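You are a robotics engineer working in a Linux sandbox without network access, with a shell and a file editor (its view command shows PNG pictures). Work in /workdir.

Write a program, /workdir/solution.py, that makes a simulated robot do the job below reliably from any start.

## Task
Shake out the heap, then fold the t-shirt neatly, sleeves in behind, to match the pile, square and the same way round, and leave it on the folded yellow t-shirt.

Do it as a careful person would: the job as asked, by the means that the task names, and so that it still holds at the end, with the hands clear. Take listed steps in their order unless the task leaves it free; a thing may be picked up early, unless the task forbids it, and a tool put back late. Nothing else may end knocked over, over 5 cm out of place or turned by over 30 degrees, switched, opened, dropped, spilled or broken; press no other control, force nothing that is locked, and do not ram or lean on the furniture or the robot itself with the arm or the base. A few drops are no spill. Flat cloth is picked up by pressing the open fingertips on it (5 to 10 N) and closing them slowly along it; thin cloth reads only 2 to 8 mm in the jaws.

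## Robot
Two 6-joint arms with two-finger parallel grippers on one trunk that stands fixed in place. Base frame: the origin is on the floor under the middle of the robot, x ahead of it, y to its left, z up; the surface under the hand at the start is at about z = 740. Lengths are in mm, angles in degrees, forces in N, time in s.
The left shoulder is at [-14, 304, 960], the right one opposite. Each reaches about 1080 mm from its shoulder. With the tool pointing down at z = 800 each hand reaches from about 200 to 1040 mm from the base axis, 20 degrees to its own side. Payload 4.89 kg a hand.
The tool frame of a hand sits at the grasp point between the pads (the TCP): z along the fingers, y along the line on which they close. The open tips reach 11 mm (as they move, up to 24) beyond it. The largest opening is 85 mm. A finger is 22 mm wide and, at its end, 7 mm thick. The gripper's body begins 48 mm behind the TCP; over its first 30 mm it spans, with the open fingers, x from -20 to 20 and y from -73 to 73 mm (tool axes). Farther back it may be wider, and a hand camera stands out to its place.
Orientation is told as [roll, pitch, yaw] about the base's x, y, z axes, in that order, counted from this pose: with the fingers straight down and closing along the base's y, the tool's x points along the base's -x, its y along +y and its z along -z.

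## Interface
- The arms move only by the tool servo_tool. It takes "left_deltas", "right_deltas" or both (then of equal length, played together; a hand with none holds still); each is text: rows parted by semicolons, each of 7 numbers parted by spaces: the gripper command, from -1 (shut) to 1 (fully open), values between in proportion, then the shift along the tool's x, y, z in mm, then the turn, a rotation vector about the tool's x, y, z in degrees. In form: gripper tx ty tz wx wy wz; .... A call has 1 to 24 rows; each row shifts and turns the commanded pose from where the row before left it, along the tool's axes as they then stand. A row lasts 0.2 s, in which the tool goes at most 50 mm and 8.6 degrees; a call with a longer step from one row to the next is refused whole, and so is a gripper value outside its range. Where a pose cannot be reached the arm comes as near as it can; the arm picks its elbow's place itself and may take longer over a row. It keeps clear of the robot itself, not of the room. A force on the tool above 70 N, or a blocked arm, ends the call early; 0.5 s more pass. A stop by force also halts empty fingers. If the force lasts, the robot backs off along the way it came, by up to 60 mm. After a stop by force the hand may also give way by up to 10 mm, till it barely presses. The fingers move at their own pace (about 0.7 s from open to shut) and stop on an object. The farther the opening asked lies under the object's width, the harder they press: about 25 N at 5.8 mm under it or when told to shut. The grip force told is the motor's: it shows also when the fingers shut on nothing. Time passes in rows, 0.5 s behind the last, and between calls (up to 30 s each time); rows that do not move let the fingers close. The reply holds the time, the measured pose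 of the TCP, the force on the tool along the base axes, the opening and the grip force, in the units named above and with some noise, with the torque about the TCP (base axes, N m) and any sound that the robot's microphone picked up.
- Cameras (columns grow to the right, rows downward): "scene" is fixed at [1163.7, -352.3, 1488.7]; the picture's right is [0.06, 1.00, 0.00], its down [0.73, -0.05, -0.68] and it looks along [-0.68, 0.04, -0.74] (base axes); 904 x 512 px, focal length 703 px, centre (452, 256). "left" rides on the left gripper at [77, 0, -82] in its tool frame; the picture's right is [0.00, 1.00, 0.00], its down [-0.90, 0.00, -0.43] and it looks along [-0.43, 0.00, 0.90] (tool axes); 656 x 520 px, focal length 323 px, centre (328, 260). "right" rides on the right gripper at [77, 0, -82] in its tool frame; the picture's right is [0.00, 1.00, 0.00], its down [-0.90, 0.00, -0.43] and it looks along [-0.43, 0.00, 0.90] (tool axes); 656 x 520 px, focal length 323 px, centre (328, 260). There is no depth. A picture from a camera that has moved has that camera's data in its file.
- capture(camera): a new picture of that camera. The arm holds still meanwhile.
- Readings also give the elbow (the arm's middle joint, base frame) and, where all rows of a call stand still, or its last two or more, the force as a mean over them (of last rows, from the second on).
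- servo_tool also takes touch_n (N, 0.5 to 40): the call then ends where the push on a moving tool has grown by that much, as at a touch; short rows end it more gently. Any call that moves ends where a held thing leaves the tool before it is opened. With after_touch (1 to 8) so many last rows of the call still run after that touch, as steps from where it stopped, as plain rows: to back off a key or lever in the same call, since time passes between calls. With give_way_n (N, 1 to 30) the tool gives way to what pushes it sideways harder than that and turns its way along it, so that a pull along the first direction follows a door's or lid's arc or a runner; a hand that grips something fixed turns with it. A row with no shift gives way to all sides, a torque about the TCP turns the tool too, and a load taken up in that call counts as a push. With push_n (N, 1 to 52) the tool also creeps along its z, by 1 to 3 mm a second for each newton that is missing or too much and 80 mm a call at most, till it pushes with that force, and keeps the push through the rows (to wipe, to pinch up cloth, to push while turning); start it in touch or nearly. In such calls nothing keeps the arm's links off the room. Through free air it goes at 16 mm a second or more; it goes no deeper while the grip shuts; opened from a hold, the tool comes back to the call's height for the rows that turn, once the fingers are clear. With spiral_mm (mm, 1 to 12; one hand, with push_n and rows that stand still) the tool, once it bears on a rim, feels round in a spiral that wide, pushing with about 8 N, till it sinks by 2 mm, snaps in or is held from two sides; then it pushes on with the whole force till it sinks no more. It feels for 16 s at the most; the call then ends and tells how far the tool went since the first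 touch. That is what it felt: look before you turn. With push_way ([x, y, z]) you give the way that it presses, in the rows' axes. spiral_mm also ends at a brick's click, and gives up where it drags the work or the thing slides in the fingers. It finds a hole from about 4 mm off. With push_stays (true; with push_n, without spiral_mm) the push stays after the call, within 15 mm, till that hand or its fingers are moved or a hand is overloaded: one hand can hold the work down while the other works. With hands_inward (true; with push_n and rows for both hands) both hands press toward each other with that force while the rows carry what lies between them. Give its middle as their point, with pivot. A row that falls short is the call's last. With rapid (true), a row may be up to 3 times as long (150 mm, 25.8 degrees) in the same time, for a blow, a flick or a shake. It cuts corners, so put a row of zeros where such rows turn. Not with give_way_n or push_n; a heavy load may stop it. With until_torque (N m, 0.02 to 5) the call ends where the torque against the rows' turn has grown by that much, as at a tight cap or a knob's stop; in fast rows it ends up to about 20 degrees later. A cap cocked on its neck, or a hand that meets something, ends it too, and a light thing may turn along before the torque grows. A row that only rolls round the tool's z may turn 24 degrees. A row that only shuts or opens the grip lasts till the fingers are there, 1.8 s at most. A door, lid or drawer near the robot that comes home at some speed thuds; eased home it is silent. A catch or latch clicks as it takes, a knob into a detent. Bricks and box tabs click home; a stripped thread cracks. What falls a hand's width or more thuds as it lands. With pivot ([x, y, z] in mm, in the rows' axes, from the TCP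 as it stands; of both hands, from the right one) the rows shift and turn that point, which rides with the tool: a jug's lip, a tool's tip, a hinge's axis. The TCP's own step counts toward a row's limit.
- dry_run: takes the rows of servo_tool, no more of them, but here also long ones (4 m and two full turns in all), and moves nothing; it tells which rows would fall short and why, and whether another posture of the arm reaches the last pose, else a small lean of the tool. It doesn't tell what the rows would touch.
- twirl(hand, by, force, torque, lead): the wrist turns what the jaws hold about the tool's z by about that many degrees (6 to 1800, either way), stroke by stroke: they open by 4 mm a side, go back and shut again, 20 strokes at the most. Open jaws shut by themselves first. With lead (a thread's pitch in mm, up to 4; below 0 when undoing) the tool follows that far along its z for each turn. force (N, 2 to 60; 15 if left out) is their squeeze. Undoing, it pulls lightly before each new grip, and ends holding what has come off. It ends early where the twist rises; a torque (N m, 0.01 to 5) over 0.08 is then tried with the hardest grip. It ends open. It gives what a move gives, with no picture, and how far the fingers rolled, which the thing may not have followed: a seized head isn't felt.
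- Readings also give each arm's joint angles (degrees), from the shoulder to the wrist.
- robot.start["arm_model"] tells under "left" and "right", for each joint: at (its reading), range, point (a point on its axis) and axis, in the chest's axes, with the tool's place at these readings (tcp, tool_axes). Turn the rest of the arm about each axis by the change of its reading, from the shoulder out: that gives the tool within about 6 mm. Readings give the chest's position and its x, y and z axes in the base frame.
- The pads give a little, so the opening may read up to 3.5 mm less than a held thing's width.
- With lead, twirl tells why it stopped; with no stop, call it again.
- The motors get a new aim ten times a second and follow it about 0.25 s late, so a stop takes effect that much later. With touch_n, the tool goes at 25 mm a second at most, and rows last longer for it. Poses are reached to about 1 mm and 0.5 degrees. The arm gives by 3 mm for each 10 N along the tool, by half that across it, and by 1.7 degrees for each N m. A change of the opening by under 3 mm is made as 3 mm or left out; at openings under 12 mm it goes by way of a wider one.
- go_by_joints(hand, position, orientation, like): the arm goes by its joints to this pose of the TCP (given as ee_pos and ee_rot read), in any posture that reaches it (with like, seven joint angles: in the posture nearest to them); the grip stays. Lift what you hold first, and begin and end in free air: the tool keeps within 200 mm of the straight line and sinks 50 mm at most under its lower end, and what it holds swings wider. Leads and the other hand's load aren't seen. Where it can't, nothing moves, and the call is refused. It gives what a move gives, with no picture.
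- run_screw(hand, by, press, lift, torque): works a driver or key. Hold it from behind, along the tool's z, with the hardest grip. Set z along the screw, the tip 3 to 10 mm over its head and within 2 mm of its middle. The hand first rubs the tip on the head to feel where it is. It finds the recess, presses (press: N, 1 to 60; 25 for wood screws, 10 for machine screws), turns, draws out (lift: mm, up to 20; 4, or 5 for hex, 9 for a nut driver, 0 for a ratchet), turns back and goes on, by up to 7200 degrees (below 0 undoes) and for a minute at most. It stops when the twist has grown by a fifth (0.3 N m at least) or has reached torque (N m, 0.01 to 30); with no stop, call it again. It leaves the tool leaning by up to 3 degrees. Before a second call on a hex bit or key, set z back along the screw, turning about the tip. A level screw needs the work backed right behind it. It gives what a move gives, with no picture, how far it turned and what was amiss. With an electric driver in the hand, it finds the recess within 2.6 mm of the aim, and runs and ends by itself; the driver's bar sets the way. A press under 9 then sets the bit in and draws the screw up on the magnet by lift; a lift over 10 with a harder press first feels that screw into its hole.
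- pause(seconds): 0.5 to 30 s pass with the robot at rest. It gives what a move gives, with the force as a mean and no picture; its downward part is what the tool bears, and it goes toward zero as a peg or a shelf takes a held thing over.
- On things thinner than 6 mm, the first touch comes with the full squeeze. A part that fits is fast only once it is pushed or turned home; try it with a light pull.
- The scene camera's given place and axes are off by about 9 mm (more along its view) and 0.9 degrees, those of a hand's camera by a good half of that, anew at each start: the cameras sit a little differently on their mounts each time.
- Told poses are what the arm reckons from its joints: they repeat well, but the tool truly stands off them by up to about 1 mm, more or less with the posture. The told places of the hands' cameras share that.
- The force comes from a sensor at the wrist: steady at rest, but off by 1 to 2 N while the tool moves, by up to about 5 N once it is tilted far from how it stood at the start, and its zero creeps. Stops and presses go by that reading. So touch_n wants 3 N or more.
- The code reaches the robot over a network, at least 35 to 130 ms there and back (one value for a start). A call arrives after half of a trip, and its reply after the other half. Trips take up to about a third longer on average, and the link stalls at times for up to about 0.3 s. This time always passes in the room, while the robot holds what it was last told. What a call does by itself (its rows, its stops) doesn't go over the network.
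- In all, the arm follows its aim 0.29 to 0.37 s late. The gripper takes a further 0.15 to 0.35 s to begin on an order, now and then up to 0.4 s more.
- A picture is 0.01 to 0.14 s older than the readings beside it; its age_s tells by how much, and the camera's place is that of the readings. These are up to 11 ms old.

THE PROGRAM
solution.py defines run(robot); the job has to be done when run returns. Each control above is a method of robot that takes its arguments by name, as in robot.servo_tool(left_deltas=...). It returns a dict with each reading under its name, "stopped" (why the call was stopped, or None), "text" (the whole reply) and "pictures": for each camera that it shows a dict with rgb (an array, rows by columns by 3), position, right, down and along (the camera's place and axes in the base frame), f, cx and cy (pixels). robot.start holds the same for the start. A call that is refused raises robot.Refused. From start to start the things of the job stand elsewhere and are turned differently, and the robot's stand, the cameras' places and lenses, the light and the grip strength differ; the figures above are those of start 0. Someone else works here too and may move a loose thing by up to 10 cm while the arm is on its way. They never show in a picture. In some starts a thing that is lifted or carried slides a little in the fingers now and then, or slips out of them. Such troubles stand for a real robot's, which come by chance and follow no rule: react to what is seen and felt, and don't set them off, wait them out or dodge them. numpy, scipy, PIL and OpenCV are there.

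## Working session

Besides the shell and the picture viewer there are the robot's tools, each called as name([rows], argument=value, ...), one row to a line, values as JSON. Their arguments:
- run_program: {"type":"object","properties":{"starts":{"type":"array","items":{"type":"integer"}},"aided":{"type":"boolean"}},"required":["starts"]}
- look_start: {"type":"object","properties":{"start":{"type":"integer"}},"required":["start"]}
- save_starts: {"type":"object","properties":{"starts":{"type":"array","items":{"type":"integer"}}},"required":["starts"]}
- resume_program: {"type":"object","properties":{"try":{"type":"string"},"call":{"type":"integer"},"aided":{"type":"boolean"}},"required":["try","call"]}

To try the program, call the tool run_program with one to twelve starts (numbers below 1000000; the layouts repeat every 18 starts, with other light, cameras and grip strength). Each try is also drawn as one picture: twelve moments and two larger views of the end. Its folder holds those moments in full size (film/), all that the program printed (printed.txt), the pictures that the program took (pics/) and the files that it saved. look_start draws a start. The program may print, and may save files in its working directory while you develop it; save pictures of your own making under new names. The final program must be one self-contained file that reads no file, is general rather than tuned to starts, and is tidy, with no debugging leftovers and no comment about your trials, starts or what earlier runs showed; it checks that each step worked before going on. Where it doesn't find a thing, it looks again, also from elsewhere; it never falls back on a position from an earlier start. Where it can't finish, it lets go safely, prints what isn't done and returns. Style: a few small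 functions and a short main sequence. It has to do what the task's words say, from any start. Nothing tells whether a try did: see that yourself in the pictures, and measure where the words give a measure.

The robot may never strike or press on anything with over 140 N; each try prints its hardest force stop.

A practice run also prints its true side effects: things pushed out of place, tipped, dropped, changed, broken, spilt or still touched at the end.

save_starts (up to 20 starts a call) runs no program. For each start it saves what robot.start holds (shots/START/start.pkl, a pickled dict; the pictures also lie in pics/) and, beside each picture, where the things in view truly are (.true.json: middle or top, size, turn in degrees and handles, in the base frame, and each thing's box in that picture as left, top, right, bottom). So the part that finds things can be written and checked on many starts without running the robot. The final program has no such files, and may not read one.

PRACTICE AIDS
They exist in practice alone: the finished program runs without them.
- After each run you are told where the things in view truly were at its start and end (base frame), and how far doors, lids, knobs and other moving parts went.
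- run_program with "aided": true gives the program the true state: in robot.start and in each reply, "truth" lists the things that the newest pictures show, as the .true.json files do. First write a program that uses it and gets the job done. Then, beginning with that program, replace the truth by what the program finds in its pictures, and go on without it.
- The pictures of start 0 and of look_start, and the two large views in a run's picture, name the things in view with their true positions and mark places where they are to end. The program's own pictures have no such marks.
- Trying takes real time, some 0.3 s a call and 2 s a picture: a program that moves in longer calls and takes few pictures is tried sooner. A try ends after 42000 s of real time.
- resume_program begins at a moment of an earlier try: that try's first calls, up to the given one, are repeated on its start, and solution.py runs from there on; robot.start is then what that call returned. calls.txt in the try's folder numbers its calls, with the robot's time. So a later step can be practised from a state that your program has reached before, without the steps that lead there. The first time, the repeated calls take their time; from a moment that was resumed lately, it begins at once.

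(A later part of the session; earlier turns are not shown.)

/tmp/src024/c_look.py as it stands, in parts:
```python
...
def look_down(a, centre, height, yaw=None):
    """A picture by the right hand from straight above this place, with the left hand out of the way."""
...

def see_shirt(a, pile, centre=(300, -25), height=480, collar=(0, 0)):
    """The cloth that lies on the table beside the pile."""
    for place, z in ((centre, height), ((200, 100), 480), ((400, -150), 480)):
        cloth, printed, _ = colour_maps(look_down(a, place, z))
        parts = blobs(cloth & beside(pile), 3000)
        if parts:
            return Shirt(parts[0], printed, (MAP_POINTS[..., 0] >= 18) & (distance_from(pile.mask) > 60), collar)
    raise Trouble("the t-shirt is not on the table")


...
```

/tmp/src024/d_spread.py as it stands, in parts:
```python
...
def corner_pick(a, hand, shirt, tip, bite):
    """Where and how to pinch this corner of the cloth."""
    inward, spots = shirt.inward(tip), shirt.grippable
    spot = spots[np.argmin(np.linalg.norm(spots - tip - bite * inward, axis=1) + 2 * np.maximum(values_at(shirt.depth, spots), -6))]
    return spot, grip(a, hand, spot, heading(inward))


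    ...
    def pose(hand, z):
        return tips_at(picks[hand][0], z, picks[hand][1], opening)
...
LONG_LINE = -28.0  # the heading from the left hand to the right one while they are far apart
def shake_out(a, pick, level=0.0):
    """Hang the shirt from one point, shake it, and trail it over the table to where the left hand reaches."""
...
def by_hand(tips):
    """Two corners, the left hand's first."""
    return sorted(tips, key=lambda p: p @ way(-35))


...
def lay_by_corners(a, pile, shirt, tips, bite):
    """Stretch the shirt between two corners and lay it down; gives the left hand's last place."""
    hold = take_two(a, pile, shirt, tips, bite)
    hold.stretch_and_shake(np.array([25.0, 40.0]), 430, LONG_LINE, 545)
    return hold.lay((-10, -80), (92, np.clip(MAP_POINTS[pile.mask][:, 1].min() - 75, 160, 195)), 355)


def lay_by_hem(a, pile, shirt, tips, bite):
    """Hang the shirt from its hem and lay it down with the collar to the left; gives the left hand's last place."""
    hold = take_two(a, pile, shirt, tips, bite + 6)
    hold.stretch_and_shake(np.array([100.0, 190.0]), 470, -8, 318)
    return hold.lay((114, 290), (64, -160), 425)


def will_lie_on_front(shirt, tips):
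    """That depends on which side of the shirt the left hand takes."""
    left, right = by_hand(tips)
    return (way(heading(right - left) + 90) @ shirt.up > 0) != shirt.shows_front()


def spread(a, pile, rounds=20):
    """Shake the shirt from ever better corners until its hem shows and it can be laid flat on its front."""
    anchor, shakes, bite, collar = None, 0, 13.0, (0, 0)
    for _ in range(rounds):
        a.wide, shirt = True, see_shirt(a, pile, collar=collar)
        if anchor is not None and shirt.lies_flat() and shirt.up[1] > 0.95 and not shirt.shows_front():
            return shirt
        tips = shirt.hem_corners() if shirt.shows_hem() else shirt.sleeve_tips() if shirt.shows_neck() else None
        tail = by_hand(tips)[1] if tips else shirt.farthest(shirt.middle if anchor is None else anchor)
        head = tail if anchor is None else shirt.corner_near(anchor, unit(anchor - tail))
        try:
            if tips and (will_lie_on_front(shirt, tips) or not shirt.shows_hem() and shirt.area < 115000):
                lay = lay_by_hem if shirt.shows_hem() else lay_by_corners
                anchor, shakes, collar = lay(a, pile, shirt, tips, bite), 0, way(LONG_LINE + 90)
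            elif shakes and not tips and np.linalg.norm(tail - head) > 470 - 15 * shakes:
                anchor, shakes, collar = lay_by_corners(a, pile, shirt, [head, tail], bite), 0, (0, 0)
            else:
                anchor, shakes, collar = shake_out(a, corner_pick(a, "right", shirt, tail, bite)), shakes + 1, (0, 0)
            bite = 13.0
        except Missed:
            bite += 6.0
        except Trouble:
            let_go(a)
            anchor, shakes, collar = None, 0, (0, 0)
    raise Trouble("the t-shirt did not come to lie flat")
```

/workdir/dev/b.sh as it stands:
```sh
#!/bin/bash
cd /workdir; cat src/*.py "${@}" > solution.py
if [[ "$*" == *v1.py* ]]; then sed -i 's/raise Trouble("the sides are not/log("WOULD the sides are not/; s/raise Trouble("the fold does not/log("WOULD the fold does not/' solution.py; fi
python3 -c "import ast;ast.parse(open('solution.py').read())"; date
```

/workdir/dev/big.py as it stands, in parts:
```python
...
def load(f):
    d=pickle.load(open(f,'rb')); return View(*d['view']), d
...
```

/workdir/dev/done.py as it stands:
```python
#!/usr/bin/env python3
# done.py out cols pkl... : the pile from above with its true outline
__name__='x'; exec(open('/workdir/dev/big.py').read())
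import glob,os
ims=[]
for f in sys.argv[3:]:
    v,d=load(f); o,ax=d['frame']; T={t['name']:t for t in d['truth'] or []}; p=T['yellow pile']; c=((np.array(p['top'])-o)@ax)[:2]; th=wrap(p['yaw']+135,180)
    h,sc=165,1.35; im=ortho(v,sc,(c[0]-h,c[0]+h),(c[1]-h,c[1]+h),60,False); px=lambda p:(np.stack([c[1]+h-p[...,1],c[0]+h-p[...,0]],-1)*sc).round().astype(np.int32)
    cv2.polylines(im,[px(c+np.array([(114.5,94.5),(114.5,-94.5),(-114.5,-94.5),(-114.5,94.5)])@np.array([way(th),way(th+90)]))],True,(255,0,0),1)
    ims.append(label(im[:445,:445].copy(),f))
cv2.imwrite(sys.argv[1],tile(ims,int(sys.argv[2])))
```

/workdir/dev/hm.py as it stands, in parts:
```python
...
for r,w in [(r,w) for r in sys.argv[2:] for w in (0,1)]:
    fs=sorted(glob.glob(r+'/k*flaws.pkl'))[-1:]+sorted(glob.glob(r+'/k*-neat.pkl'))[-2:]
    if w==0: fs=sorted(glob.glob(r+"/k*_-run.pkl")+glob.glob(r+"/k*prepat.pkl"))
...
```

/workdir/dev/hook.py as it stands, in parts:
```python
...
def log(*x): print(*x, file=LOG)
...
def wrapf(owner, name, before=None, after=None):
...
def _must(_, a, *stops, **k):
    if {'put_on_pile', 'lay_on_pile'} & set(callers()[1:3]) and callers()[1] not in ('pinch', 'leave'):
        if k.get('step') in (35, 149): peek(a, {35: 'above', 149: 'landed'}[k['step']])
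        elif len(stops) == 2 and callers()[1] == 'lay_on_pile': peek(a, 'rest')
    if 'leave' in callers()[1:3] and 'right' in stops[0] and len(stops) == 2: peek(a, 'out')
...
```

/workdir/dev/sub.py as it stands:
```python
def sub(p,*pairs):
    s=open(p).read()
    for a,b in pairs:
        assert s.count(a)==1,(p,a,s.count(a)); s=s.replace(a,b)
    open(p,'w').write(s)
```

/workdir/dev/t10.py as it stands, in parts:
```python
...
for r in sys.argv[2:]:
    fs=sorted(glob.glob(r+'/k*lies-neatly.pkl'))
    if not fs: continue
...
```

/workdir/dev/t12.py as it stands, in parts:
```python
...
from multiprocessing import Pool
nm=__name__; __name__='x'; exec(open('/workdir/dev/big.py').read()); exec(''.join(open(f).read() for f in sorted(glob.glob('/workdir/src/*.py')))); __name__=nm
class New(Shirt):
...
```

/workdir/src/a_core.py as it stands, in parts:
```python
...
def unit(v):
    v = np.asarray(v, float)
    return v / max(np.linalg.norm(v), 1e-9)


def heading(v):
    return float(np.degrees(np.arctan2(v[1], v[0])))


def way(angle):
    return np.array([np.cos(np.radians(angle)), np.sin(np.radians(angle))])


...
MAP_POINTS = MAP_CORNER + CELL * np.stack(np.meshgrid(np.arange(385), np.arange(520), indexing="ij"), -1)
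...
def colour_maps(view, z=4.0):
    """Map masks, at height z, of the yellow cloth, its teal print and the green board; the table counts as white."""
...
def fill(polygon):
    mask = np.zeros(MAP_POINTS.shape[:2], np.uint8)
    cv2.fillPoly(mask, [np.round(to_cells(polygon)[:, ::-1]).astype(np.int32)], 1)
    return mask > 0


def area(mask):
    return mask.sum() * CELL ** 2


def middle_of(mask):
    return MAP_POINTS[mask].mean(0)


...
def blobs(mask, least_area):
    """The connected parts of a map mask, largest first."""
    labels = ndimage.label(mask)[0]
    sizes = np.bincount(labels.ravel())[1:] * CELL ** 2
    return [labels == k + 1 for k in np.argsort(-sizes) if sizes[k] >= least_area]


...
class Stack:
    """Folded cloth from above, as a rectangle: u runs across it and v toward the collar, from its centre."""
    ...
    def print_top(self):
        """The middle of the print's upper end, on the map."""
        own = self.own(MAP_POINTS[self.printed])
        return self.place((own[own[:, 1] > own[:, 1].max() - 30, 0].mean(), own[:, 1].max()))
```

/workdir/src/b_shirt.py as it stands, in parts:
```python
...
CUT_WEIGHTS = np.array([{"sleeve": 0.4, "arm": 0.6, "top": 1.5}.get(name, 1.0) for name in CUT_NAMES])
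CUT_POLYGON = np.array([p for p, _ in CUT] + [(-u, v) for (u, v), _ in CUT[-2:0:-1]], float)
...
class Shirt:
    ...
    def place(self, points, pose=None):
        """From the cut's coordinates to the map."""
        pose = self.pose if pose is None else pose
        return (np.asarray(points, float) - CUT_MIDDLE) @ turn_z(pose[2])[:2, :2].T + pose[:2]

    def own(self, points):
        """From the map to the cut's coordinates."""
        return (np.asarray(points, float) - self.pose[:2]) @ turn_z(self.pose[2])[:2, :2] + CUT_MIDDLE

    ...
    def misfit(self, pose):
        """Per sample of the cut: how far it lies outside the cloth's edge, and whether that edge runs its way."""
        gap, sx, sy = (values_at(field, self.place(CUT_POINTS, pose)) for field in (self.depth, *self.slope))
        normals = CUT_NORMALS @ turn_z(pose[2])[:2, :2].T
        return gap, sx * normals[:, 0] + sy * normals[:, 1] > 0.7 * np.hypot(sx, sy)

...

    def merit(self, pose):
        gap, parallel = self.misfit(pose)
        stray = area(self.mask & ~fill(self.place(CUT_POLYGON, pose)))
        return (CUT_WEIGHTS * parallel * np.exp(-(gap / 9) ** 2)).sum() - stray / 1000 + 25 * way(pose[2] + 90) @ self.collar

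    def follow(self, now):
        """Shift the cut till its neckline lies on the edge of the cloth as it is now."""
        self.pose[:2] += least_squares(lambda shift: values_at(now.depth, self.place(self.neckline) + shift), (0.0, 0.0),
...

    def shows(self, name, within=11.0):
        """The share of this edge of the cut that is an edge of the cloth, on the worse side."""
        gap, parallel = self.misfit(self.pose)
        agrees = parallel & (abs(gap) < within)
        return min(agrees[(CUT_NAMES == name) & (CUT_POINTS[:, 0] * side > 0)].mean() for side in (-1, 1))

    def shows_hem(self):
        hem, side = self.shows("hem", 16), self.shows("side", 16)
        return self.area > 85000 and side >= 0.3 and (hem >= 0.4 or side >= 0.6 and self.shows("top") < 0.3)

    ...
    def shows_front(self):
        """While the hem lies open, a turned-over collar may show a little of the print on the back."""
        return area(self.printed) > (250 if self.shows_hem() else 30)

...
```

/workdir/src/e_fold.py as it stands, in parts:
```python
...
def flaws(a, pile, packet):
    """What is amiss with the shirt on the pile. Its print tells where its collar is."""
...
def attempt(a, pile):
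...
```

```bash
cd /workdir; cat > /tmp/e.py <<'E'
exec(open('dev/sub.py').read())
sub('src/b_shirt.py',
('''    def merit(self, pose):
        gap, parallel = self.misfit(pose)
        stray = area(self.mask & ~fill(self.place(CUT_POLYGON, pose)))
        return (CUT_WEIGHTS * parallel * np.exp(-(gap / 9) ** 2)).sum() - stray / 1000 + 25 * way(pose[2] + 90) @ self.collar
''','''    def merit(self, pose):
        """Without its neckline the body is nearly square; the expected way of the collar then decides."""
        gap, parallel = self.misfit(pose)
        stray = area(self.mask & ~fill(self.place(CUT_POLYGON, pose)))
        turned = 0 if self.collar is None or self.shows("top", pose=pose) >= 0.6 else 1 - way(pose[2] + 90) @ self.collar
        return (CUT_WEIGHTS * parallel * np.exp(-(gap / 9) ** 2)).sum() - stray / 1000 - 25 * turned
'''),
('def shows(self, name, within=11.0):','def shows(self, name, within=11.0, pose=None):'),
('''        gap, parallel = self.misfit(self.pose)
        agrees''','''        gap, parallel = self.misfit(self.pose if pose is None else pose)
        agrees'''))
sub('src/c_look.py',('height=480, collar=(0, 0))','height=480, collar=None)'))
sub('src/d_spread.py',
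('None, 0, 13.0, (0, 0)','None, 0, 13.0, None'),
('''            if tips and (will_lie_on_front(shirt, tips) or not shirt.shows_hem() and shirt.area < 115000):
                lay = lay_by_hem if shirt.shows_hem() else lay_by_corners
                anchor, shakes, collar = lay(a, pile, shirt, tips, bite), 0, way(LONG_LINE + 90)
            elif shakes and not tips and np.linalg.norm(tail - head) > 470 - 15 * shakes:
                anchor, shakes, collar = lay_by_corners(a, pile, shirt, [head, tail], bite), 0, (0, 0)
            else:
                anchor, shakes, collar = shake_out(a, corner_pick(a, "right", shirt, tail, bite)), shakes + 1, (0, 0)
''','''            if ready and shirt.shows_hem():
                anchor, shakes, collar = lay_by_hem(a, pile, shirt, tips, bite), 0, None
            elif ready:
                anchor, shakes, collar = lay_by_corners(a, pile, shirt, tips or [head, tail], bite), 0, way(LONG_LINE + 90)
            else:
                anchor, shakes, collar = shake_out(a, corner_pick(a, "right", shirt, tail, bite)), shakes + 1, None
'''),
('''unit(anchor - tail))
''','''unit(anchor - tail))
        ready = worth_laying(shirt, tips) if tips else shakes and np.linalg.norm(tail - head) > 470 - 15 * shakes
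'''),
('''def will_lie_on_front(shirt, tips):
    """That depends on which side of the shirt the left hand takes."""
    left, right = by_hand(tips)
    return (way(heading(right - left) + 90) @ shirt.up > 0) != shirt.shows_front()
''','''def worth_laying(shirt, tips):
    """Laid from these corners, would the shirt open out further or come to lie on its front?"""
    left, right = by_hand(tips)
    on_front = (way(heading(right - left) + 90) @ shirt.up > 0) != shirt.shows_front()
    return on_front or not shirt.shows_hem() and shirt.area < 115000
'''),
('anchor, shakes, collar = None, 0, (0, 0)','anchor, shakes, collar = None, 0, None'))
E
python3 /tmp/e.py; cat > dev/t13.py <<'E'
import glob,pickle,re,sys,numpy as np
nm=__name__; __name__='x'; exec(open('/workdir/dev/big.py').read()); exec(''.join(open(f).read() for f in sorted(glob.glob('/workdir/src/*.py')))); __name__=nm
np.set_printoptions(precision=0,suppress=True,linewidth=200)
def st(f,z,on):
    v,d=load(f); c,p,b=colour_maps(v,z); m=[x for x in blobs(c&((MAP_POINTS[...,1]>235)==on),8000)][0]
    return Stack(m,p,middle_of(m)-middle_of(p&m)),d
for r in sys.argv[1:]:
    fl=sorted(glob.glob(r+'/k*flaws.pkl')+glob.glob(r+'/k*lies-neatly.pkl'))
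    if not fl: continue
    q=r.replace('027','024'); pile,_=st(sorted(glob.glob(q+'/k*attempt.pkl'))[-1],40,True); pk,d0=st(sorted(glob.glob(q+'/k*packet.pkl'))[-1],4,False); now,d=st(fl[-1],58,True)
    def neck(d):
        o,ax=d['frame']; return ((np.array([t for t in d['truth'] if 'printed' in t['name']][0]['neck'])-o)@ax)[:2]
    print(r[5:],'pile top',pile.own(pile.print_top()),pile.size,'| packet',round(pk.size[1]/2-pk.own(pk.print_top())[1]),'neck-top',pk.own(neck(d0))-pk.own(pk.print_top()),'| now top',pile.own(now.print_top()),'neck',pile.own(neck(d)),'neck-top',now.own(neck(d))-now.own(now.print_top()))
E
python3 dev/t13.py runs/02[347]_start*
```

```text
023_start10 pile top [ -2. -13.] [185. 227.] | packet 118 neck-top [ -6. 100.] | now top [-1. 12.] neck [ -1. 108.] neck-top [-3. 96.]
023_start12 pile top [ -1. -14.] [181. 221.] | packet 118 neck-top [-13. 101.] | now top [-12. -19.] neck [-25.  80.] neck-top [-15.  98.]
023_start13 pile top [ -1. -16.] [178. 217.] | packet 152 neck-top [ 2. 70.] | now top [ 11. -44.] neck [ 2. 59.] neck-top [-13. 102.]
023_start14 pile top [ -1. -13.] [186. 228.] | packet 117 neck-top [ -3. 104.] | now top [-14.   0.] neck [-19. 101.] neck-top [ -9. 100.]
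023_start15 pile top [ -2. -17.] [185. 226.] | packet 123 neck-top [-22.  96.] | now top [  3. -14.] neck [13. 98.] neck-top [ 16. 111.]
023_start16 pile top [ -2. -16.] [182. 221.] | packet 134 neck-top [ -9. 118.] | now top [ -9. -24.] neck [-5. 96.] neck-top [ -3. 120.]
023_start17 pile top [ -2. -15.] [181. 223.] | packet 114 neck-top [-8. 86.] | now top [11.  1.] neck [-12. 115.] neck-top [ -8. 116.]
023_start6 pile top [ -2. -14.] [180. 219.] | packet 111 neck-top [-14.  95.] | now top [-13.   1.] neck [-18.  96.] neck-top [-3. 96.]
023_start8 pile top [ -2. -14.] [178. 220.] | packet 112 neck-top [-22. 101.] | now top [1. 0.] neck [ -6. 110.] neck-top [ -9. 109.]
024_start0 pile top [ -2. -14.] [183. 224.] | packet 121 neck-top [-22. 111.] | now top [ 3. -9.] neck [-10.  94.] neck-top [ -7. 103.]
024_start1 pile top [ -2. -15.] [185. 227.] | packet 113 neck-top [-9. 96.] | now top [ 12. -13.] neck [10. 79.] neck-top [-4. 91.]
024_start12 pile top [ -2. -15.] [184. 227.] | packet 118 neck-top [-3. 92.] | now top [ 1. -9.] neck [-5. 73.] neck-top [-8. 82.]
024_start13 pile top [ -2. -14.] [184. 226.] | packet 118 neck-top [-18.  93.] | now top [-5.  5.] neck [-16. 106.] neck-top [ -2. 101.]
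024_start14 pile top [ -2. -15.] [183. 224.] | packet 120 neck-top [-6. 99.] | now top [ 15. -12.] neck [16. 89.] neck-top [  1. 101.]
024_start3 pile top [ -2. -13.] [186. 227.] | packet 122 neck-top [-15. 104.] | now top [16. -9.] neck [ 9. 90.] neck-top [-5. 99.]
024_start4 pile top [ -1. -13.] [183. 226.] | packet 126 neck-top [ -7. 104.] | now top [ -8. -16.] neck [ 7. 88.] neck-top [ 11. 105.]
024_start5 pile top [ -2. -13.] [185. 226.] | packet 122 neck-top [-7. 96.] | now top [  1. -28.] neck [14. 62.] neck-top [ 9. 90.]
027_start5 pile top [ -2. -13.] [185. 226.] | packet 122 neck-top [-7. 96.] | now top [  4. -10.] neck [ 8. 94.] neck-top [  1. 104.]
```

```bash
cd /workdir; cat > dev/v1.py <<'E'
def prepat(a, pile):
    look_down(a, pile.centre, 400, -90)
wrapf(G, 'pat', prepat)
def setup(robot):
    global ATTEMPTS, HEM_PINCH
    ATTEMPTS = 1; S['deadline'] = 380
    HEM_PINCH = [72, 90][int(abs(robot.start['pictures']['scene']['position'][0])) % 2]; log('VARIANT', HEM_PINCH)
E
sed -i "s/elif len(stops) == 2 and callers()\[1\] == 'lay_on_pile'/elif len(stops) == 2 and 'lay_on_pile' in callers()[1:3] and 'leave' not in callers()/" dev/hook.py; sed -i 's/\^rest\\|^leftout\\|^done\\|^patted/^landed\\|^look prepat\\|^done/' dev/sum.sh; cat dev/sum.sh; dev/b.sh dev/hook.py dev/v1.py; python3 dev/fake.py 4 8 12 2>&1 | tail -30
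```

```text
#!/bin/bash
for d in $(ls -dv runs/$1_start*); do echo "== $d $(grep VARIANT $d/log.txt)"; grep "TROUBLE\|WOULD\|^   #" $d/log.txt | grep -v "rows [12] took" | cut -c1-230; (grep "STACK.*fold_in_half" $d/log.txt | tail -1; grep "STACK.*\(see_packet\|flaws\)" $d/log.txt) | sed "s/STACK .*'\]//"; grep -A2 "^landed\|^look prepat\|^done" $d/log.txt | grep ONPILE | sed 's/.*neck/   neck/'; done
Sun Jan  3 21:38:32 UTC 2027
== 4
The t-shirt is not neatly folded on the pile: its collar is out of place
== 8
The t-shirt is not neatly folded on the pile: its collar is out of place
== 12
The t-shirt is not neatly folded on the pile: its collar is out of place
```

run_program(starts=[18,19,20,21,22,23,24,25,26,27,28,29], aided=true)

```text
start 18: the program ran to its end; ended at 376 s after 211 calls; force stops 0; side effects: none; picture: runs/028_start18/film.png
truly, at the start (base frame, mm): yellow pile top [809.0, -281.0, 791.0], turned -128.0 degrees; yellow printed t-shirt middle [572.0, -533.0, 770.0], its own corners (two of the hem, then the upper outer ends) [[627.0, -577.0, 742.0], [584.0, -543.0, 741.0], [618.0, -435.0, 741.0], [561.0, -629.0, 741.0]], the middle of its top edge [529.0, -453.0, 744.0], 20% lying open
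truly, at the end (base frame, mm): yellow pile top [809.0, -280.0, 791.0], turned -128.0 degrees; yellow printed t-shirt middle [790.0, -283.0, 802.0], its own corners (two of the hem, then the upper outer ends) [[894.0, -296.0, 795.0], [846.0, -340.0, 800.0], [733.0, -349.0, 784.0], [814.0, -314.0, 799.0]], the middle of its top edge [871.0, -366.0, 792.0], 29% lying open; folded yellow t-shirt middle [803.0, -281.0, 780.0], turned -127.0 degrees; folded yellow t-shirt middle [818.0, -282.0, 759.0], turned -130.0 degrees; stock board middle [810.0, -280.0, 744.0], turned -129.0 degrees
The t-shirt is not neatly folded on the pile: it overhangs the pile, it is creased

start 19: the program ran to its end; ended at 325 s after 195 calls; force stops 0; side effects: none; picture: runs/028_start19/film.png
truly, at the start (base frame, mm): yellow pile top [831.0, -301.0, 791.0], turned -126.0 degrees; yellow printed t-shirt middle [572.0, -533.0, 770.0], its own corners (two of the hem, then the upper outer ends) [[627.0, -577.0, 742.0], [584.0, -543.0, 741.0], [618.0, -435.0, 741.0], [561.0, -629.0, 741.0]], the middle of its top edge [529.0, -453.0, 744.0], 20% lying open; folded yellow t-shirt middle [824.0, -302.0, 780.0], turned -125.0 degrees
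truly, at the end (base frame, mm): yellow pile top [831.0, -301.0, 791.0], turned -126.0 degrees; yellow printed t-shirt middle [817.0, -301.0, 802.0], its own corners (two of the hem, then the upper outer ends) [[907.0, -320.0, 801.0], [870.0, -367.0, 810.0], [821.0, -370.0, 801.0], [847.0, -263.0, 800.0]], the middle of its top edge [909.0, -366.0, 792.0], 28% lying open; folded yellow t-shirt middle [824.0, -301.0, 780.0], turned -125.0 degrees; folded yellow t-shirt middle [840.0, -301.0, 759.0], turned -127.0 degrees; stock board middle [831.0, -301.0, 744.0], turned -126.0 degrees
The t-shirt is not neatly folded on the pile: it is creased

start 20: the program ran to its end; ended at 541 s after 285 calls; force stops 0; side effects: none; picture: runs/028_start20/film.png
truly, at the start (base frame, mm): yellow pile top [854.0, -306.0, 791.0], turned -132.0 degrees; yellow printed t-shirt middle [602.0, -528.0, 770.0], its own corners (two of the hem, then the upper outer ends) [[547.0, -483.0, 742.0], [590.0, -518.0, 741.0], [556.0, -625.0, 741.0], [613.0, -432.0, 741.0]], the middle of its top edge [644.0, -608.0, 744.0], 20% lying open
truly, at the end (base frame, mm): yellow pile top [854.0, -306.0, 791.0], turned -132.0 degrees; yellow printed t-shirt middle [838.0, -300.0, 803.0], its own corners (two of the hem, then the upper outer ends) [[902.0, -321.0, 800.0], [880.0, -374.0, 796.0], [885.0, -371.0, 795.0], [872.0, -291.0, 799.0]], the middle of its top edge [930.0, -372.0, 792.0], 30% lying open; folded yellow t-shirt middle [847.0, -306.0, 780.0], turned -130.0 degrees; folded yellow t-shirt middle [860.0, -309.0, 759.0], turned -133.0 degrees; stock board middle [854.0, -306.0, 744.0], turned -132.0 degrees

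start 21: the program ran to its end; ended at 489 s after 272 calls; force stops 0; side effects: none; picture: runs/028_start21/film.png
truly, at the start (base frame, mm): yellow pile top [831.0, -298.0, 791.0], turned -147.0 degrees; yellow printed t-shirt middle [572.0, -533.0, 770.0], its own corners (two of the hem, then the upper outer ends) [[627.0, -577.0, 742.0], [584.0, -543.0, 741.0], [618.0, -435.0, 741.0], [561.0, -629.0, 741.0]], the middle of its top edge [529.0, -453.0, 744.0], 20% lying open
truly, at the end (base frame, mm): yellow pile top [831.0, -297.0, 791.0], turned -147.0 degrees; yellow printed t-shirt middle [824.0, -291.0, 802.0], its own corners (two of the hem, then the upper outer ends) [[909.0, -337.0, 800.0], [862.0, -374.0, 807.0], [760.0, -342.0, 792.0], [867.0, -262.0, 799.0]], the middle of its top edge [885.0, -384.0, 792.0], 28% lying open; folded yellow t-shirt middle [825.0, -296.0, 780.0], turned -146.0 degrees; folded yellow t-shirt middle [830.0, -304.0, 759.0], turned -148.0 degrees; stock board middle [831.0, -298.0, 744.0], turned -147.0 degrees
The t-shirt is not neatly folded on the pile: it is creased

start 22: the program ran to its end; ended at 331 s after 187 calls; force stops 0; side effects: none; picture: runs/028_start22/film.png
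truly, at the start (base frame, mm): yellow pile top [811.0, -295.0, 791.0], turned -128.0 degrees; yellow printed t-shirt middle [602.0, -528.0, 770.0], its own corners (two of the hem, then the upper outer ends) [[547.0, -483.0, 742.0], [590.0, -518.0, 741.0], [556.0, -625.0, 741.0], [613.0, -432.0, 741.0]], the middle of its top edge [644.0, -608.0, 744.0], 20% lying open
truly, at the end (base frame, mm): yellow pile top [811.0, -295.0, 791.0], turned -128.0 degrees; yellow printed t-shirt middle [801.0, -291.0, 802.0], its own corners (two of the hem, then the upper outer ends) [[904.0, -318.0, 797.0], [853.0, -362.0, 799.0], [803.0, -359.0, 800.0], [813.0, -249.0, 800.0]], the middle of its top edge [897.0, -344.0, 792.0], 27% lying open; folded yellow t-shirt middle [804.0, -295.0, 780.0], turned -127.0 degrees; folded yellow t-shirt middle [819.0, -296.0, 759.0], turned -130.0 degrees; stock board middle [811.0, -295.0, 744.0], turned -128.0 degrees
The t-shirt is not neatly folded on the pile: it is creased

start 23: the program ran to its end; ended at 469 s after 249 calls; force stops 0; side effects: none; picture: runs/028_start23/film.png
truly, at the start (base frame, mm): yellow pile top [834.0, -291.0, 791.0], turned -115.0 degrees; yellow printed t-shirt middle [572.0, -533.0, 770.0], its own corners (two of the hem, then the upper outer ends) [[627.0, -577.0, 742.0], [584.0, -543.0, 741.0], [618.0, -436.0, 741.0], [561.0, -629.0, 741.0]], the middle of its top edge [529.0, -453.0, 744.0], 20% lying open
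truly, at the end (base frame, mm): yellow pile top [834.0, -291.0, 791.0], turned -115.0 degrees; yellow printed t-shirt middle [821.0, -294.0, 804.0], its own corners (two of the hem, then the upper outer ends) [[908.0, -301.0, 799.0], [864.0, -376.0, 797.0], [835.0, -368.0, 805.0], [873.0, -243.0, 801.0]], the middle of its top edge [926.0, -346.0, 792.0], 28% lying open; folded yellow t-shirt middle [828.0, -293.0, 780.0], turned -114.0 degrees; folded yellow t-shirt middle [840.0, -293.0, 759.0], turned -117.0 degrees; stock board middle [834.0, -291.0, 744.0], turned -115.0 degrees
The t-shirt is not neatly folded on the pile: it is creased

start 24: the program ran to its end; ended at 480 s after 271 calls; force stops 0; side effects: none; picture: runs/028_start24/film.png
truly, at the start (base frame, mm): yellow pile top [870.0, -299.0, 791.0], turned -159.0 degrees; yellow printed t-shirt middle [572.0, -533.0, 770.0], its own corners (two of the hem, then the upper outer ends) [[627.0, -577.0, 742.0], [584.0, -543.0, 741.0], [618.0, -435.0, 741.0], [561.0, -629.0, 741.0]], the middle of its top edge [529.0, -453.0, 744.0], 20% lying open
truly, at the end (base frame, mm): yellow pile top [870.0, -299.0, 791.0], turned -159.0 degrees; yellow printed t-shirt middle [861.0, -289.0, 802.0], its own corners (two of the hem, then the upper outer ends) [[909.0, -346.0, 800.0], [877.0, -373.0, 810.0], [826.0, -360.0, 805.0], [936.0, -300.0, 800.0]], the middle of its top edge [896.0, -395.0, 792.0], 29% lying open; folded yellow t-shirt middle [864.0, -296.0, 780.0], turned -158.0 degrees; folded yellow t-shirt middle [874.0, -300.0, 759.0], turned -160.0 degrees; stock board middle [870.0, -299.0, 744.0], turned -159.0 degrees

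start 25: the program ran to its end; ended at 499 s after 269 calls; force stops 0; side effects: none; picture: runs/028_start25/film.png
truly, at the start (base frame, mm): yellow pile top [842.0, -306.0, 791.0], turned -152.0 degrees; yellow printed t-shirt middle [572.0, -533.0, 770.0], its own corners (two of the hem, then the upper outer ends) [[627.0, -577.0, 742.0], [584.0, -543.0, 741.0], [618.0, -435.0, 741.0], [561.0, -629.0, 741.0]], the middle of its top edge [529.0, -453.0, 744.0], 20% lying open
truly, at the end (base frame, mm): yellow pile top [842.0, -306.0, 791.0], turned -152.0 degrees; yellow printed t-shirt middle [833.0, -297.0, 802.0], its own corners (two of the hem, then the upper outer ends) [[898.0, -340.0, 801.0], [832.0, -385.0, 799.0], [809.0, -369.0, 802.0], [882.0, -296.0, 800.0]], the middle of its top edge [900.0, -390.0, 792.0], 29% lying open; folded yellow t-shirt middle [835.0, -303.0, 780.0], turned -151.0 degrees; folded yellow t-shirt middle [843.0, -309.0, 759.0], turned -154.0 degrees; stock board middle [842.0, -306.0, 744.0], turned -152.0 degrees

start 26: the program ran to its end; ended at 380 s after 182 calls; force stops 0; side effects: none; picture: runs/028_start26/film.png
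truly, at the start (base frame, mm): yellow pile top [824.0, -273.0, 791.0], turned -143.0 degrees; yellow printed t-shirt middle [572.0, -533.0, 770.0], its own corners (two of the hem, then the upper outer ends) [[627.0, -577.0, 742.0], [584.0, -543.0, 741.0], [618.0, -436.0, 741.0], [561.0, -629.0, 741.0]], the middle of its top edge [529.0, -453.0, 744.0], 20% lying open
truly, at the end (base frame, mm): yellow pile top [824.0, -273.0, 791.0], turned -143.0 degrees; yellow printed t-shirt middle [668.0, -591.0, 753.0], its own corners (two of the hem, then the upper outer ends) [[484.0, -544.0, 742.0], [615.0, -324.0, 750.0], [598.0, -590.0, 741.0], [698.0, -769.0, 748.0]], the middle of its top edge [774.0, -732.0, 749.0], 41% lying open; folded yellow t-shirt middle [817.0, -272.0, 780.0], turned -141.0 degrees; folded yellow t-shirt middle [822.0, -281.0, 759.0], turned -144.0 degrees
EXC Late()

start 27: the program ran to its end; ended at 524 s after 278 calls; force stops 0; side effects: none; picture: runs/028_start27/film.png
truly, at the start (base frame, mm): yellow pile top [835.0, -258.0, 791.0], turned -141.0 degrees; yellow printed t-shirt middle [572.0, -533.0, 770.0], its own corners (two of the hem, then the upper outer ends) [[627.0, -577.0, 742.0], [584.0, -543.0, 741.0], [618.0, -436.0, 741.0], [561.0, -629.0, 741.0]], the middle of its top edge [529.0, -453.0, 744.0], 20% lying open
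truly, at the end (base frame, mm): yellow pile top [834.0, -258.0, 791.0], turned -141.0 degrees; yellow printed t-shirt middle [821.0, -252.0, 803.0], its own corners (two of the hem, then the upper outer ends) [[876.0, -281.0, 800.0], [846.0, -318.0, 804.0], [881.0, -316.0, 792.0], [864.0, -285.0, 800.0]], the middle of its top edge [907.0, -337.0, 798.0], 30% lying open; folded yellow t-shirt middle [828.0, -257.0, 780.0], turned -139.0 degrees; folded yellow t-shirt middle [834.0, -265.0, 759.0], turned -142.0 degrees; stock board middle [835.0, -258.0, 744.0], turned -141.0 degrees
The t-shirt is not neatly folded on the pile: it is too large, it overhangs the pile

start 28: the program ran to its end; ended at 526 s after 277 calls; force stops 0; side effects: none; picture: runs/028_start28/film.png
truly, at the start (base frame, mm): yellow pile top [836.0, -278.0, 791.0], turned -122.0 degrees; yellow printed t-shirt middle [572.0, -533.0, 770.0], its own corners (two of the hem, then the upper outer ends) [[627.0, -577.0, 742.0], [584.0, -543.0, 741.0], [618.0, -436.0, 741.0], [561.0, -629.0, 741.0]], the middle of its top edge [529.0, -453.0, 744.0], 20% lying open
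truly, at the end (base frame, mm): yellow pile top [836.0, -278.0, 791.0], turned -122.0 degrees; yellow printed t-shirt middle [823.0, -283.0, 802.0], its own corners (two of the hem, then the upper outer ends) [[935.0, -279.0, 795.0], [882.0, -340.0, 810.0], [844.0, -350.0, 799.0], [880.0, -249.0, 799.0]], the middle of its top edge [914.0, -338.0, 792.0], 29% lying open; folded yellow t-shirt middle [830.0, -279.0, 780.0], turned -121.0 degrees; folded yellow t-shirt middle [845.0, -278.0, 759.0], turned -123.0 degrees; stock board middle [836.0, -278.0, 744.0], turned -122.0 degrees

start 29: the program ran to its end; ended at 365 s after 209 calls; force stops 0; side effects: none; picture: runs/028_start29/film.png
truly, at the start (base frame, mm): yellow pile top [856.0, -297.0, 791.0], turned -130.0 degrees; yellow printed t-shirt middle [602.0, -528.0, 770.0], its own corners (two of the hem, then the upper outer ends) [[546.0, -483.0, 742.0], [590.0, -518.0, 741.0], [556.0, -625.0, 741.0], [613.0, -432.0, 741.0]], the middle of its top edge [644.0, -608.0, 744.0], 20% lying open
truly, at the end (base frame, mm): yellow pile top [856.0, -297.0, 791.0], turned -130.0 degrees; yellow printed t-shirt middle [837.0, -298.0, 803.0], its own corners (two of the hem, then the upper outer ends) [[901.0, -328.0, 800.0], [895.0, -374.0, 808.0], [830.0, -314.0, 801.0], [873.0, -278.0, 799.0]], the middle of its top edge [908.0, -383.0, 795.0], 27% lying open; folded yellow t-shirt middle [849.0, -298.0, 780.0], turned -129.0 degrees; folded yellow t-shirt middle [863.0, -300.0, 759.0], turned -132.0 degrees; stock board middle [856.0, -297.0, 744.0], turned -130.0 degrees
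The t-shirt is not neatly folded on the pile: its collar is out of place
```

```bash
cd /workdir; dev/sum.sh 028 | cut -c1-200; python3 dev/done.py dev/v.png 4 $(ls -v runs/028_start*/k*flaws.pkl)
```

```text
== runs/028_start18 VARIANT 72
TROUBLE Missed the fingers caught too little cloth ['pinch', 'fold_in_half', 'until_gripped', 'fold']
TROUBLE Trouble it overhangs the pile, it is creased ['attempt', 'keep_trying', 'run', 'run']
 [168.1   5.2] 89.7 [160.  434.1] out 6 print 0.0  W [-72  71] [-78  76] [-81  81] [-78  77] [-78  73]
 [179.8   8.9] -85.4 [174.4 243.1] out 4 print 1744.0 [  3.4 -45.1] W [-88  87] [-87  87] [-87  88] [-88  88] [-60  91]
 [183.3 355.8] 6.1 [200.5 234.8] out 13 print 1448.0 [  5.8 -41.4] W [-87  81] [-93  92] [-100  100] [-109  105] [-97 107]
   neck [132, -35, -40] corners [[0, 86, 9], [13, -100, 9], [131, -114, -32], [105, 97, -8]] thick 82.0
   neck [102, -30, 1] corners [[-113, 70, 22], [-112, -80, 20], [91, -108, 0], [97, 68, 13]] thick 36.0
   neck [102, -30, 1] corners [[-115, 69, 20], [-112, -80, 21], [91, -109, -1], [96, 67, 13]] thick 34.0
== runs/028_start19 VARIANT 72
TROUBLE Trouble it is creased ['attempt', 'keep_trying', 'run', 'run']
 [158.   4.] 90.0 [172. 432.] out 12 print 0.0  W [-85  71] [-84  84] [-87  86] [-82  80] [-82  75]
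 [161.6  13.3] -97.2 [172.  236.2] out 6 print 1792.0 [  1.6 -49.7] W [-88  91] [-88  89] [-85  85] [-82  83] [-82  69]
 [214.8 370.4] 10.1 [197.8 228.9] out 9 print 1452.0 [  1.1 -44.6] W [-92  85] [-95  92] [-98  99] [-105  100] [-103  104]
   neck [114, -12, -22] corners [[-36, 83, 19], [-29, -77, 52], [117, -105, -16], [105, 84, -11]] thick 84.0
   neck [101, -7, 1] corners [[-110, 73, 16], [-109, -85, 19], [93, -111, 0], [83, 88, 8]] thick 37.0
   neck [101, -7, 1] corners [[-110, 73, 15], [-106, -87, 8], [93, -113, -3], [83, 89, 8]] thick 36.0
== runs/028_start20 VARIANT 72
 [156.6   0.4] 91.1 [179.8 429. ] out 7 print 0.0  W [-82  70] [-84  87] [-91  91] [-89  87] [-81  82]
 [157.1  10.9] -91.7 [180.1 238.7] out 10 print 1876.0 [  4.8 -39.1] W [-99  95] [-91  92] [-90  91] [-85  87] [-84  76]
 [233.  381.6] 4.8 [200.9 244.1] out 6 print 1548.0 [  5.1 -43.4] W [-96  88] [-95  96] [-100  101] [-106  103] [-104  106]
   neck [100, 3, 1] corners [[-123, 79, 27], [-111, -93, 16], [95, -111, -8], [82, 98, 9]] thick 40.0
   neck [101, 2, 1] corners [[-126, 77, 24], [-110, -95, 15], [95, -111, -9], [81, 98, 8]] thick 35.0
== runs/028_start21 VARIANT 90
TROUBLE Missed the fingers caught too little cloth ['pinch', 'take_two', 'lay_by_hem', 'spread']
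TROUBLE Trouble it is creased ['attempt', 'keep_trying', 'run', 'run']
 [160.1  -1.9] 90.3 [172.1 432.2] out 4 print 0.0  W [-80  70] [-83  81] [-87  88] [-86  86] [-81  83]
 [166.6  15.4] -99.5 [182.8 234.5] out 3 print 1532.0 [  3.3 -50.2] W [-92  94] [-93  91] [-92  90] [-91  92] [-86  87]
 [211.9 377.6] -10.6 [206.1 231.7] out 6 print 1544.0 [  6.2 -50.6] W [-90  87] [-99  95] [-103  103] [-107  105] [-98 104]
   neck [101, -1, 1] corners [[-103, -83, 8], [95, -96, 7], [96, 83, 14], [-109, 79, 16]] thick 35.0
   neck [102, -2, 1] corners [[-103, -85, 6], [97, -99, 5], [96, 83, 16], [-111, 79, 12]] thick 32.0
== runs/028_start22 VARIANT 90
TROUBLE Trouble it is creased ['attempt', 'keep_trying', 'run', 'run']
 [159.2 -11.8] 90.5 [170.5 440.5] out 3 print 0.0  W [-80  72] [-81  80] [-87  86] [-82  85] [-73  75]
 [156.4  10.3] -94.0 [175.5 228.4] out 8 print 1808.0 [ -1.5 -49.4] W [-90  95] [-88  90] [-87  86] [-83  87] [-83  67]
 [203.4 354. ] 8.7 [190.6 229.1] out 7 print 1536.0 [ -1.6 -54.6] W [-90  86] [-92  92] [-95  95] [-98  99] [-100  101]
   neck [128, 13, -26] corners [[-12, 86, 19], [7, -95, 35], [135, -88, -26], [115, 96, -13]] thick 85.0
   neck [97, 14, 1] corners [[-113, 75, 10], [-99, -89, 9], [102, -89, 15], [83, 95, 17]] thick 38.0
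   neck [98, 14, 1] corners [[-114, 76, 7], [-98, -92, 8], [99, -94, 9], [82, 96, 17]] thick 31.0
== runs/028_start23 VARIANT 72
TROUBLE Trouble it is creased ['attempt', 'keep_trying', 'run', 'run']
 [156.7 -17.4] 91.3 [176.  429.4] out 9 print 0.0  W [-79  73] [-82  85] [-89  88] [-83  85] [-78  80]
 [158.1  21. ] -91.5 [177.  231.8] out 7 print 1512.0 [  1.8 -51.4] W [-93  91] [-90  90] [-88  87] [-84  86] [-79  62]
 [214.4 378.1] 20.5 [195.8 229.7] out 9 print 1520.0 [  9.1 -47.3] W [-89  90] [-92  93] [-97  98] [-103  103] [-105  106]
   neck [107, -11, 1] corners [[-106, 76, 20], [-103, -92, 17], [90, -113, -6], [73, 96, 1]] thick 42.0
   neck [107, -11, 1] corners [[-108, 76, 16], [-104, -95, 13], [90, -116, -9], [72, 98, -1]] thick 33.0
== runs/028_start24 VARIANT 90
 [158.9   5.7] 91.9 [173.  427.8] out 8 print 0.0  W [-86  63] [-81  82] [-87  87] [-84  82] [-79  79]
 [164.4  13.9] -93.9 [171.5 241.5] out 9 print 1628.0 [ -1.3 -47.2] W [-94  87] [-92  86] [-84  85] [-82  79] [-80  71]
 [233.1 403.1] -25.5 [199.8 233.4] out 10 print 1372.0 [  6.  -45.2] W [-90  90] [-97  91] [-100  100] [-108  104] [-99 105]
   neck [100, -8, 1] corners [[-107, -87, 16], [80, -118, -15], [96, 82, 13], [-115, 77, 17]] thick 37.0
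   neck [99, -10, 1] corners [[-107, -87, 16], [81, -119, -17], [95, 82, 11], [-115, 77, 16]] thick 34.0
== runs/028_start25 VARIANT 72
 [158.7  -1.7] 90.8 [180.9 428.8] out 11 print 0.0  W [-91  76] [-85  89] [-92  91] [-88  89] [-83  84]
 [162.   9.] -90.0 [184. 242.] out 8 print 1832.0 [  2.4 -39. ] W [-99  93] [-94  91] [-92  91] [-88  91] [-83  73]
 [227.9 378.1] -10.5 [193.5 236.6] out 6 print 1592.0 [  2.1 -43.6] W [-94  87] [-95  94] [-97  97] [-101  100] [-101  102]
   neck [142, 12, -43] corners [[-12, -80, 31], [154, -81, -44], [134, 97, -35], [-8, 74, 25]] thick 88.0
   neck [101, 12, 1] corners [[-105, -95, 4], [108, -90, 3], [86, 99, 9], [-123, 78, 18]] thick 35.0
   neck [101, 12, 1] corners [[-106, -97, 3], [108, -91, 0], [86, 102, 10], [-124, 77, 16]] thick 31.0
== runs/028_start26 VARIANT 72
== runs/028_start27 VARIANT 90
TROUBLE Trouble the cloth slipped out of a hand ['check_hold', 'stretch_and_shake', 'lay_by_corners', 'spread']
TROUBLE Trouble it is too large, it overhangs the pile ['attempt', 'keep_trying', 'run', 'run']
 [157.  -16.2] 90.3 [169.9 431.7] out 8 print 0.0  W [-80  67] [-82  81] [-85  85] [-84  85] [-82  83]
 [162.4   8. ] -94.0 [173.9 253. ] out 5 print 1948.0 [ -0.4 -37.6] W [-90  88] [-89  87] [-86  87] [-82  83] [-84  77]
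 [185.5 395.6] -6.7 [195.2 250. ] out 11 print 1504.0 [ -1.2 -41.7] W [-87  79] [-92  90] [-98  98] [-105   99] [-106  106]
   neck [156, 2, -34] corners [[5, -90, 15], [138, -111, -39], [146, 80, -37], [-10, 80, 6]] thick 87.0
   neck [108, 6, 7] corners [[-108, -85, 20], [95, -117, -2], [98, 88, 10], [-125, 70, 20]] thick 39.0
   neck [107, 7, 7] corners [[-125, 69, 18], [-107, -87, 10], [94, -117, -3], [96, 88, 9]] thick 35.0
== runs/028_start28 VARIANT 90
 [156.1  -0.1] 89.5 [176.  431.9] out 9 print 0.0  W [-80  69] [-82  86] [-89  89] [-86  86] [-73  78]
 [162.2  13.1] -89.4 [172.1 241.9] out 7 print 1352.0 [  8.4 -47.4] W [-93  92] [-88  91] [-86  86] [-77  79] [-85  70]
 [209.3 381.4] 15.2 [202.3 230.7] out 7 print 1460.0 [  5.2 -49.8] W [-95  84] [-97  95] [-101  101] [-105  103] [-106  102]
   neck [99, -9, 1] corners [[-109, 77, 9], [-111, -89, 7], [83, -120, -20], [96, 73, 17]] thick 35.0
   neck [98, -10, 1] corners [[-110, 76, 9], [-110, -90, 7], [83, -119, -22], [96, 73, 18]] thick 31.0
== runs/028_start29 VARIANT 90
   #145 servo_tool ['hooked', 'must', 'pinch'] rows 6 took 3.8  
TROUBLE Trouble its collar is out of place ['attempt', 'keep_trying', 'run', 'run']
 [157.1  -1. ] 90.3 [173.8 433.6] out 6 print 0.0  W [-74  69] [-78  81] [-87  86] [-85  87] [-82  82]
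 [168.3  18.2] -95.5 [169.9 240.8] out 7 print 1920.0 [  7.3 -48.1] W [-91  91] [-86  86] [-85  85] [-84  84] [-79  76]
 [234.1 380. ] 3.3 [195.7 231.8] out 6 print 1620.0 [ 11.1 -48.7] W [-90  84] [-93  93] [-98  98] [-104  100] [-99  98]
   neck [113, -35, -12] corners [[-41, 79, 21], [-39, -78, 62], [100, -112, -15], [118, 64, -2]] thick 84.0
   neck [96, -33, 5] corners [[-111, 74, 13], [-113, -89, 8], [90, -109, 1], [95, 67, 16]] thick 38.0
   neck [95, -32, 4] corners [[-111, 74, 13], [-113, -89, 7], [92, -111, -1], [95, 69, 13]] thick 33.0
```

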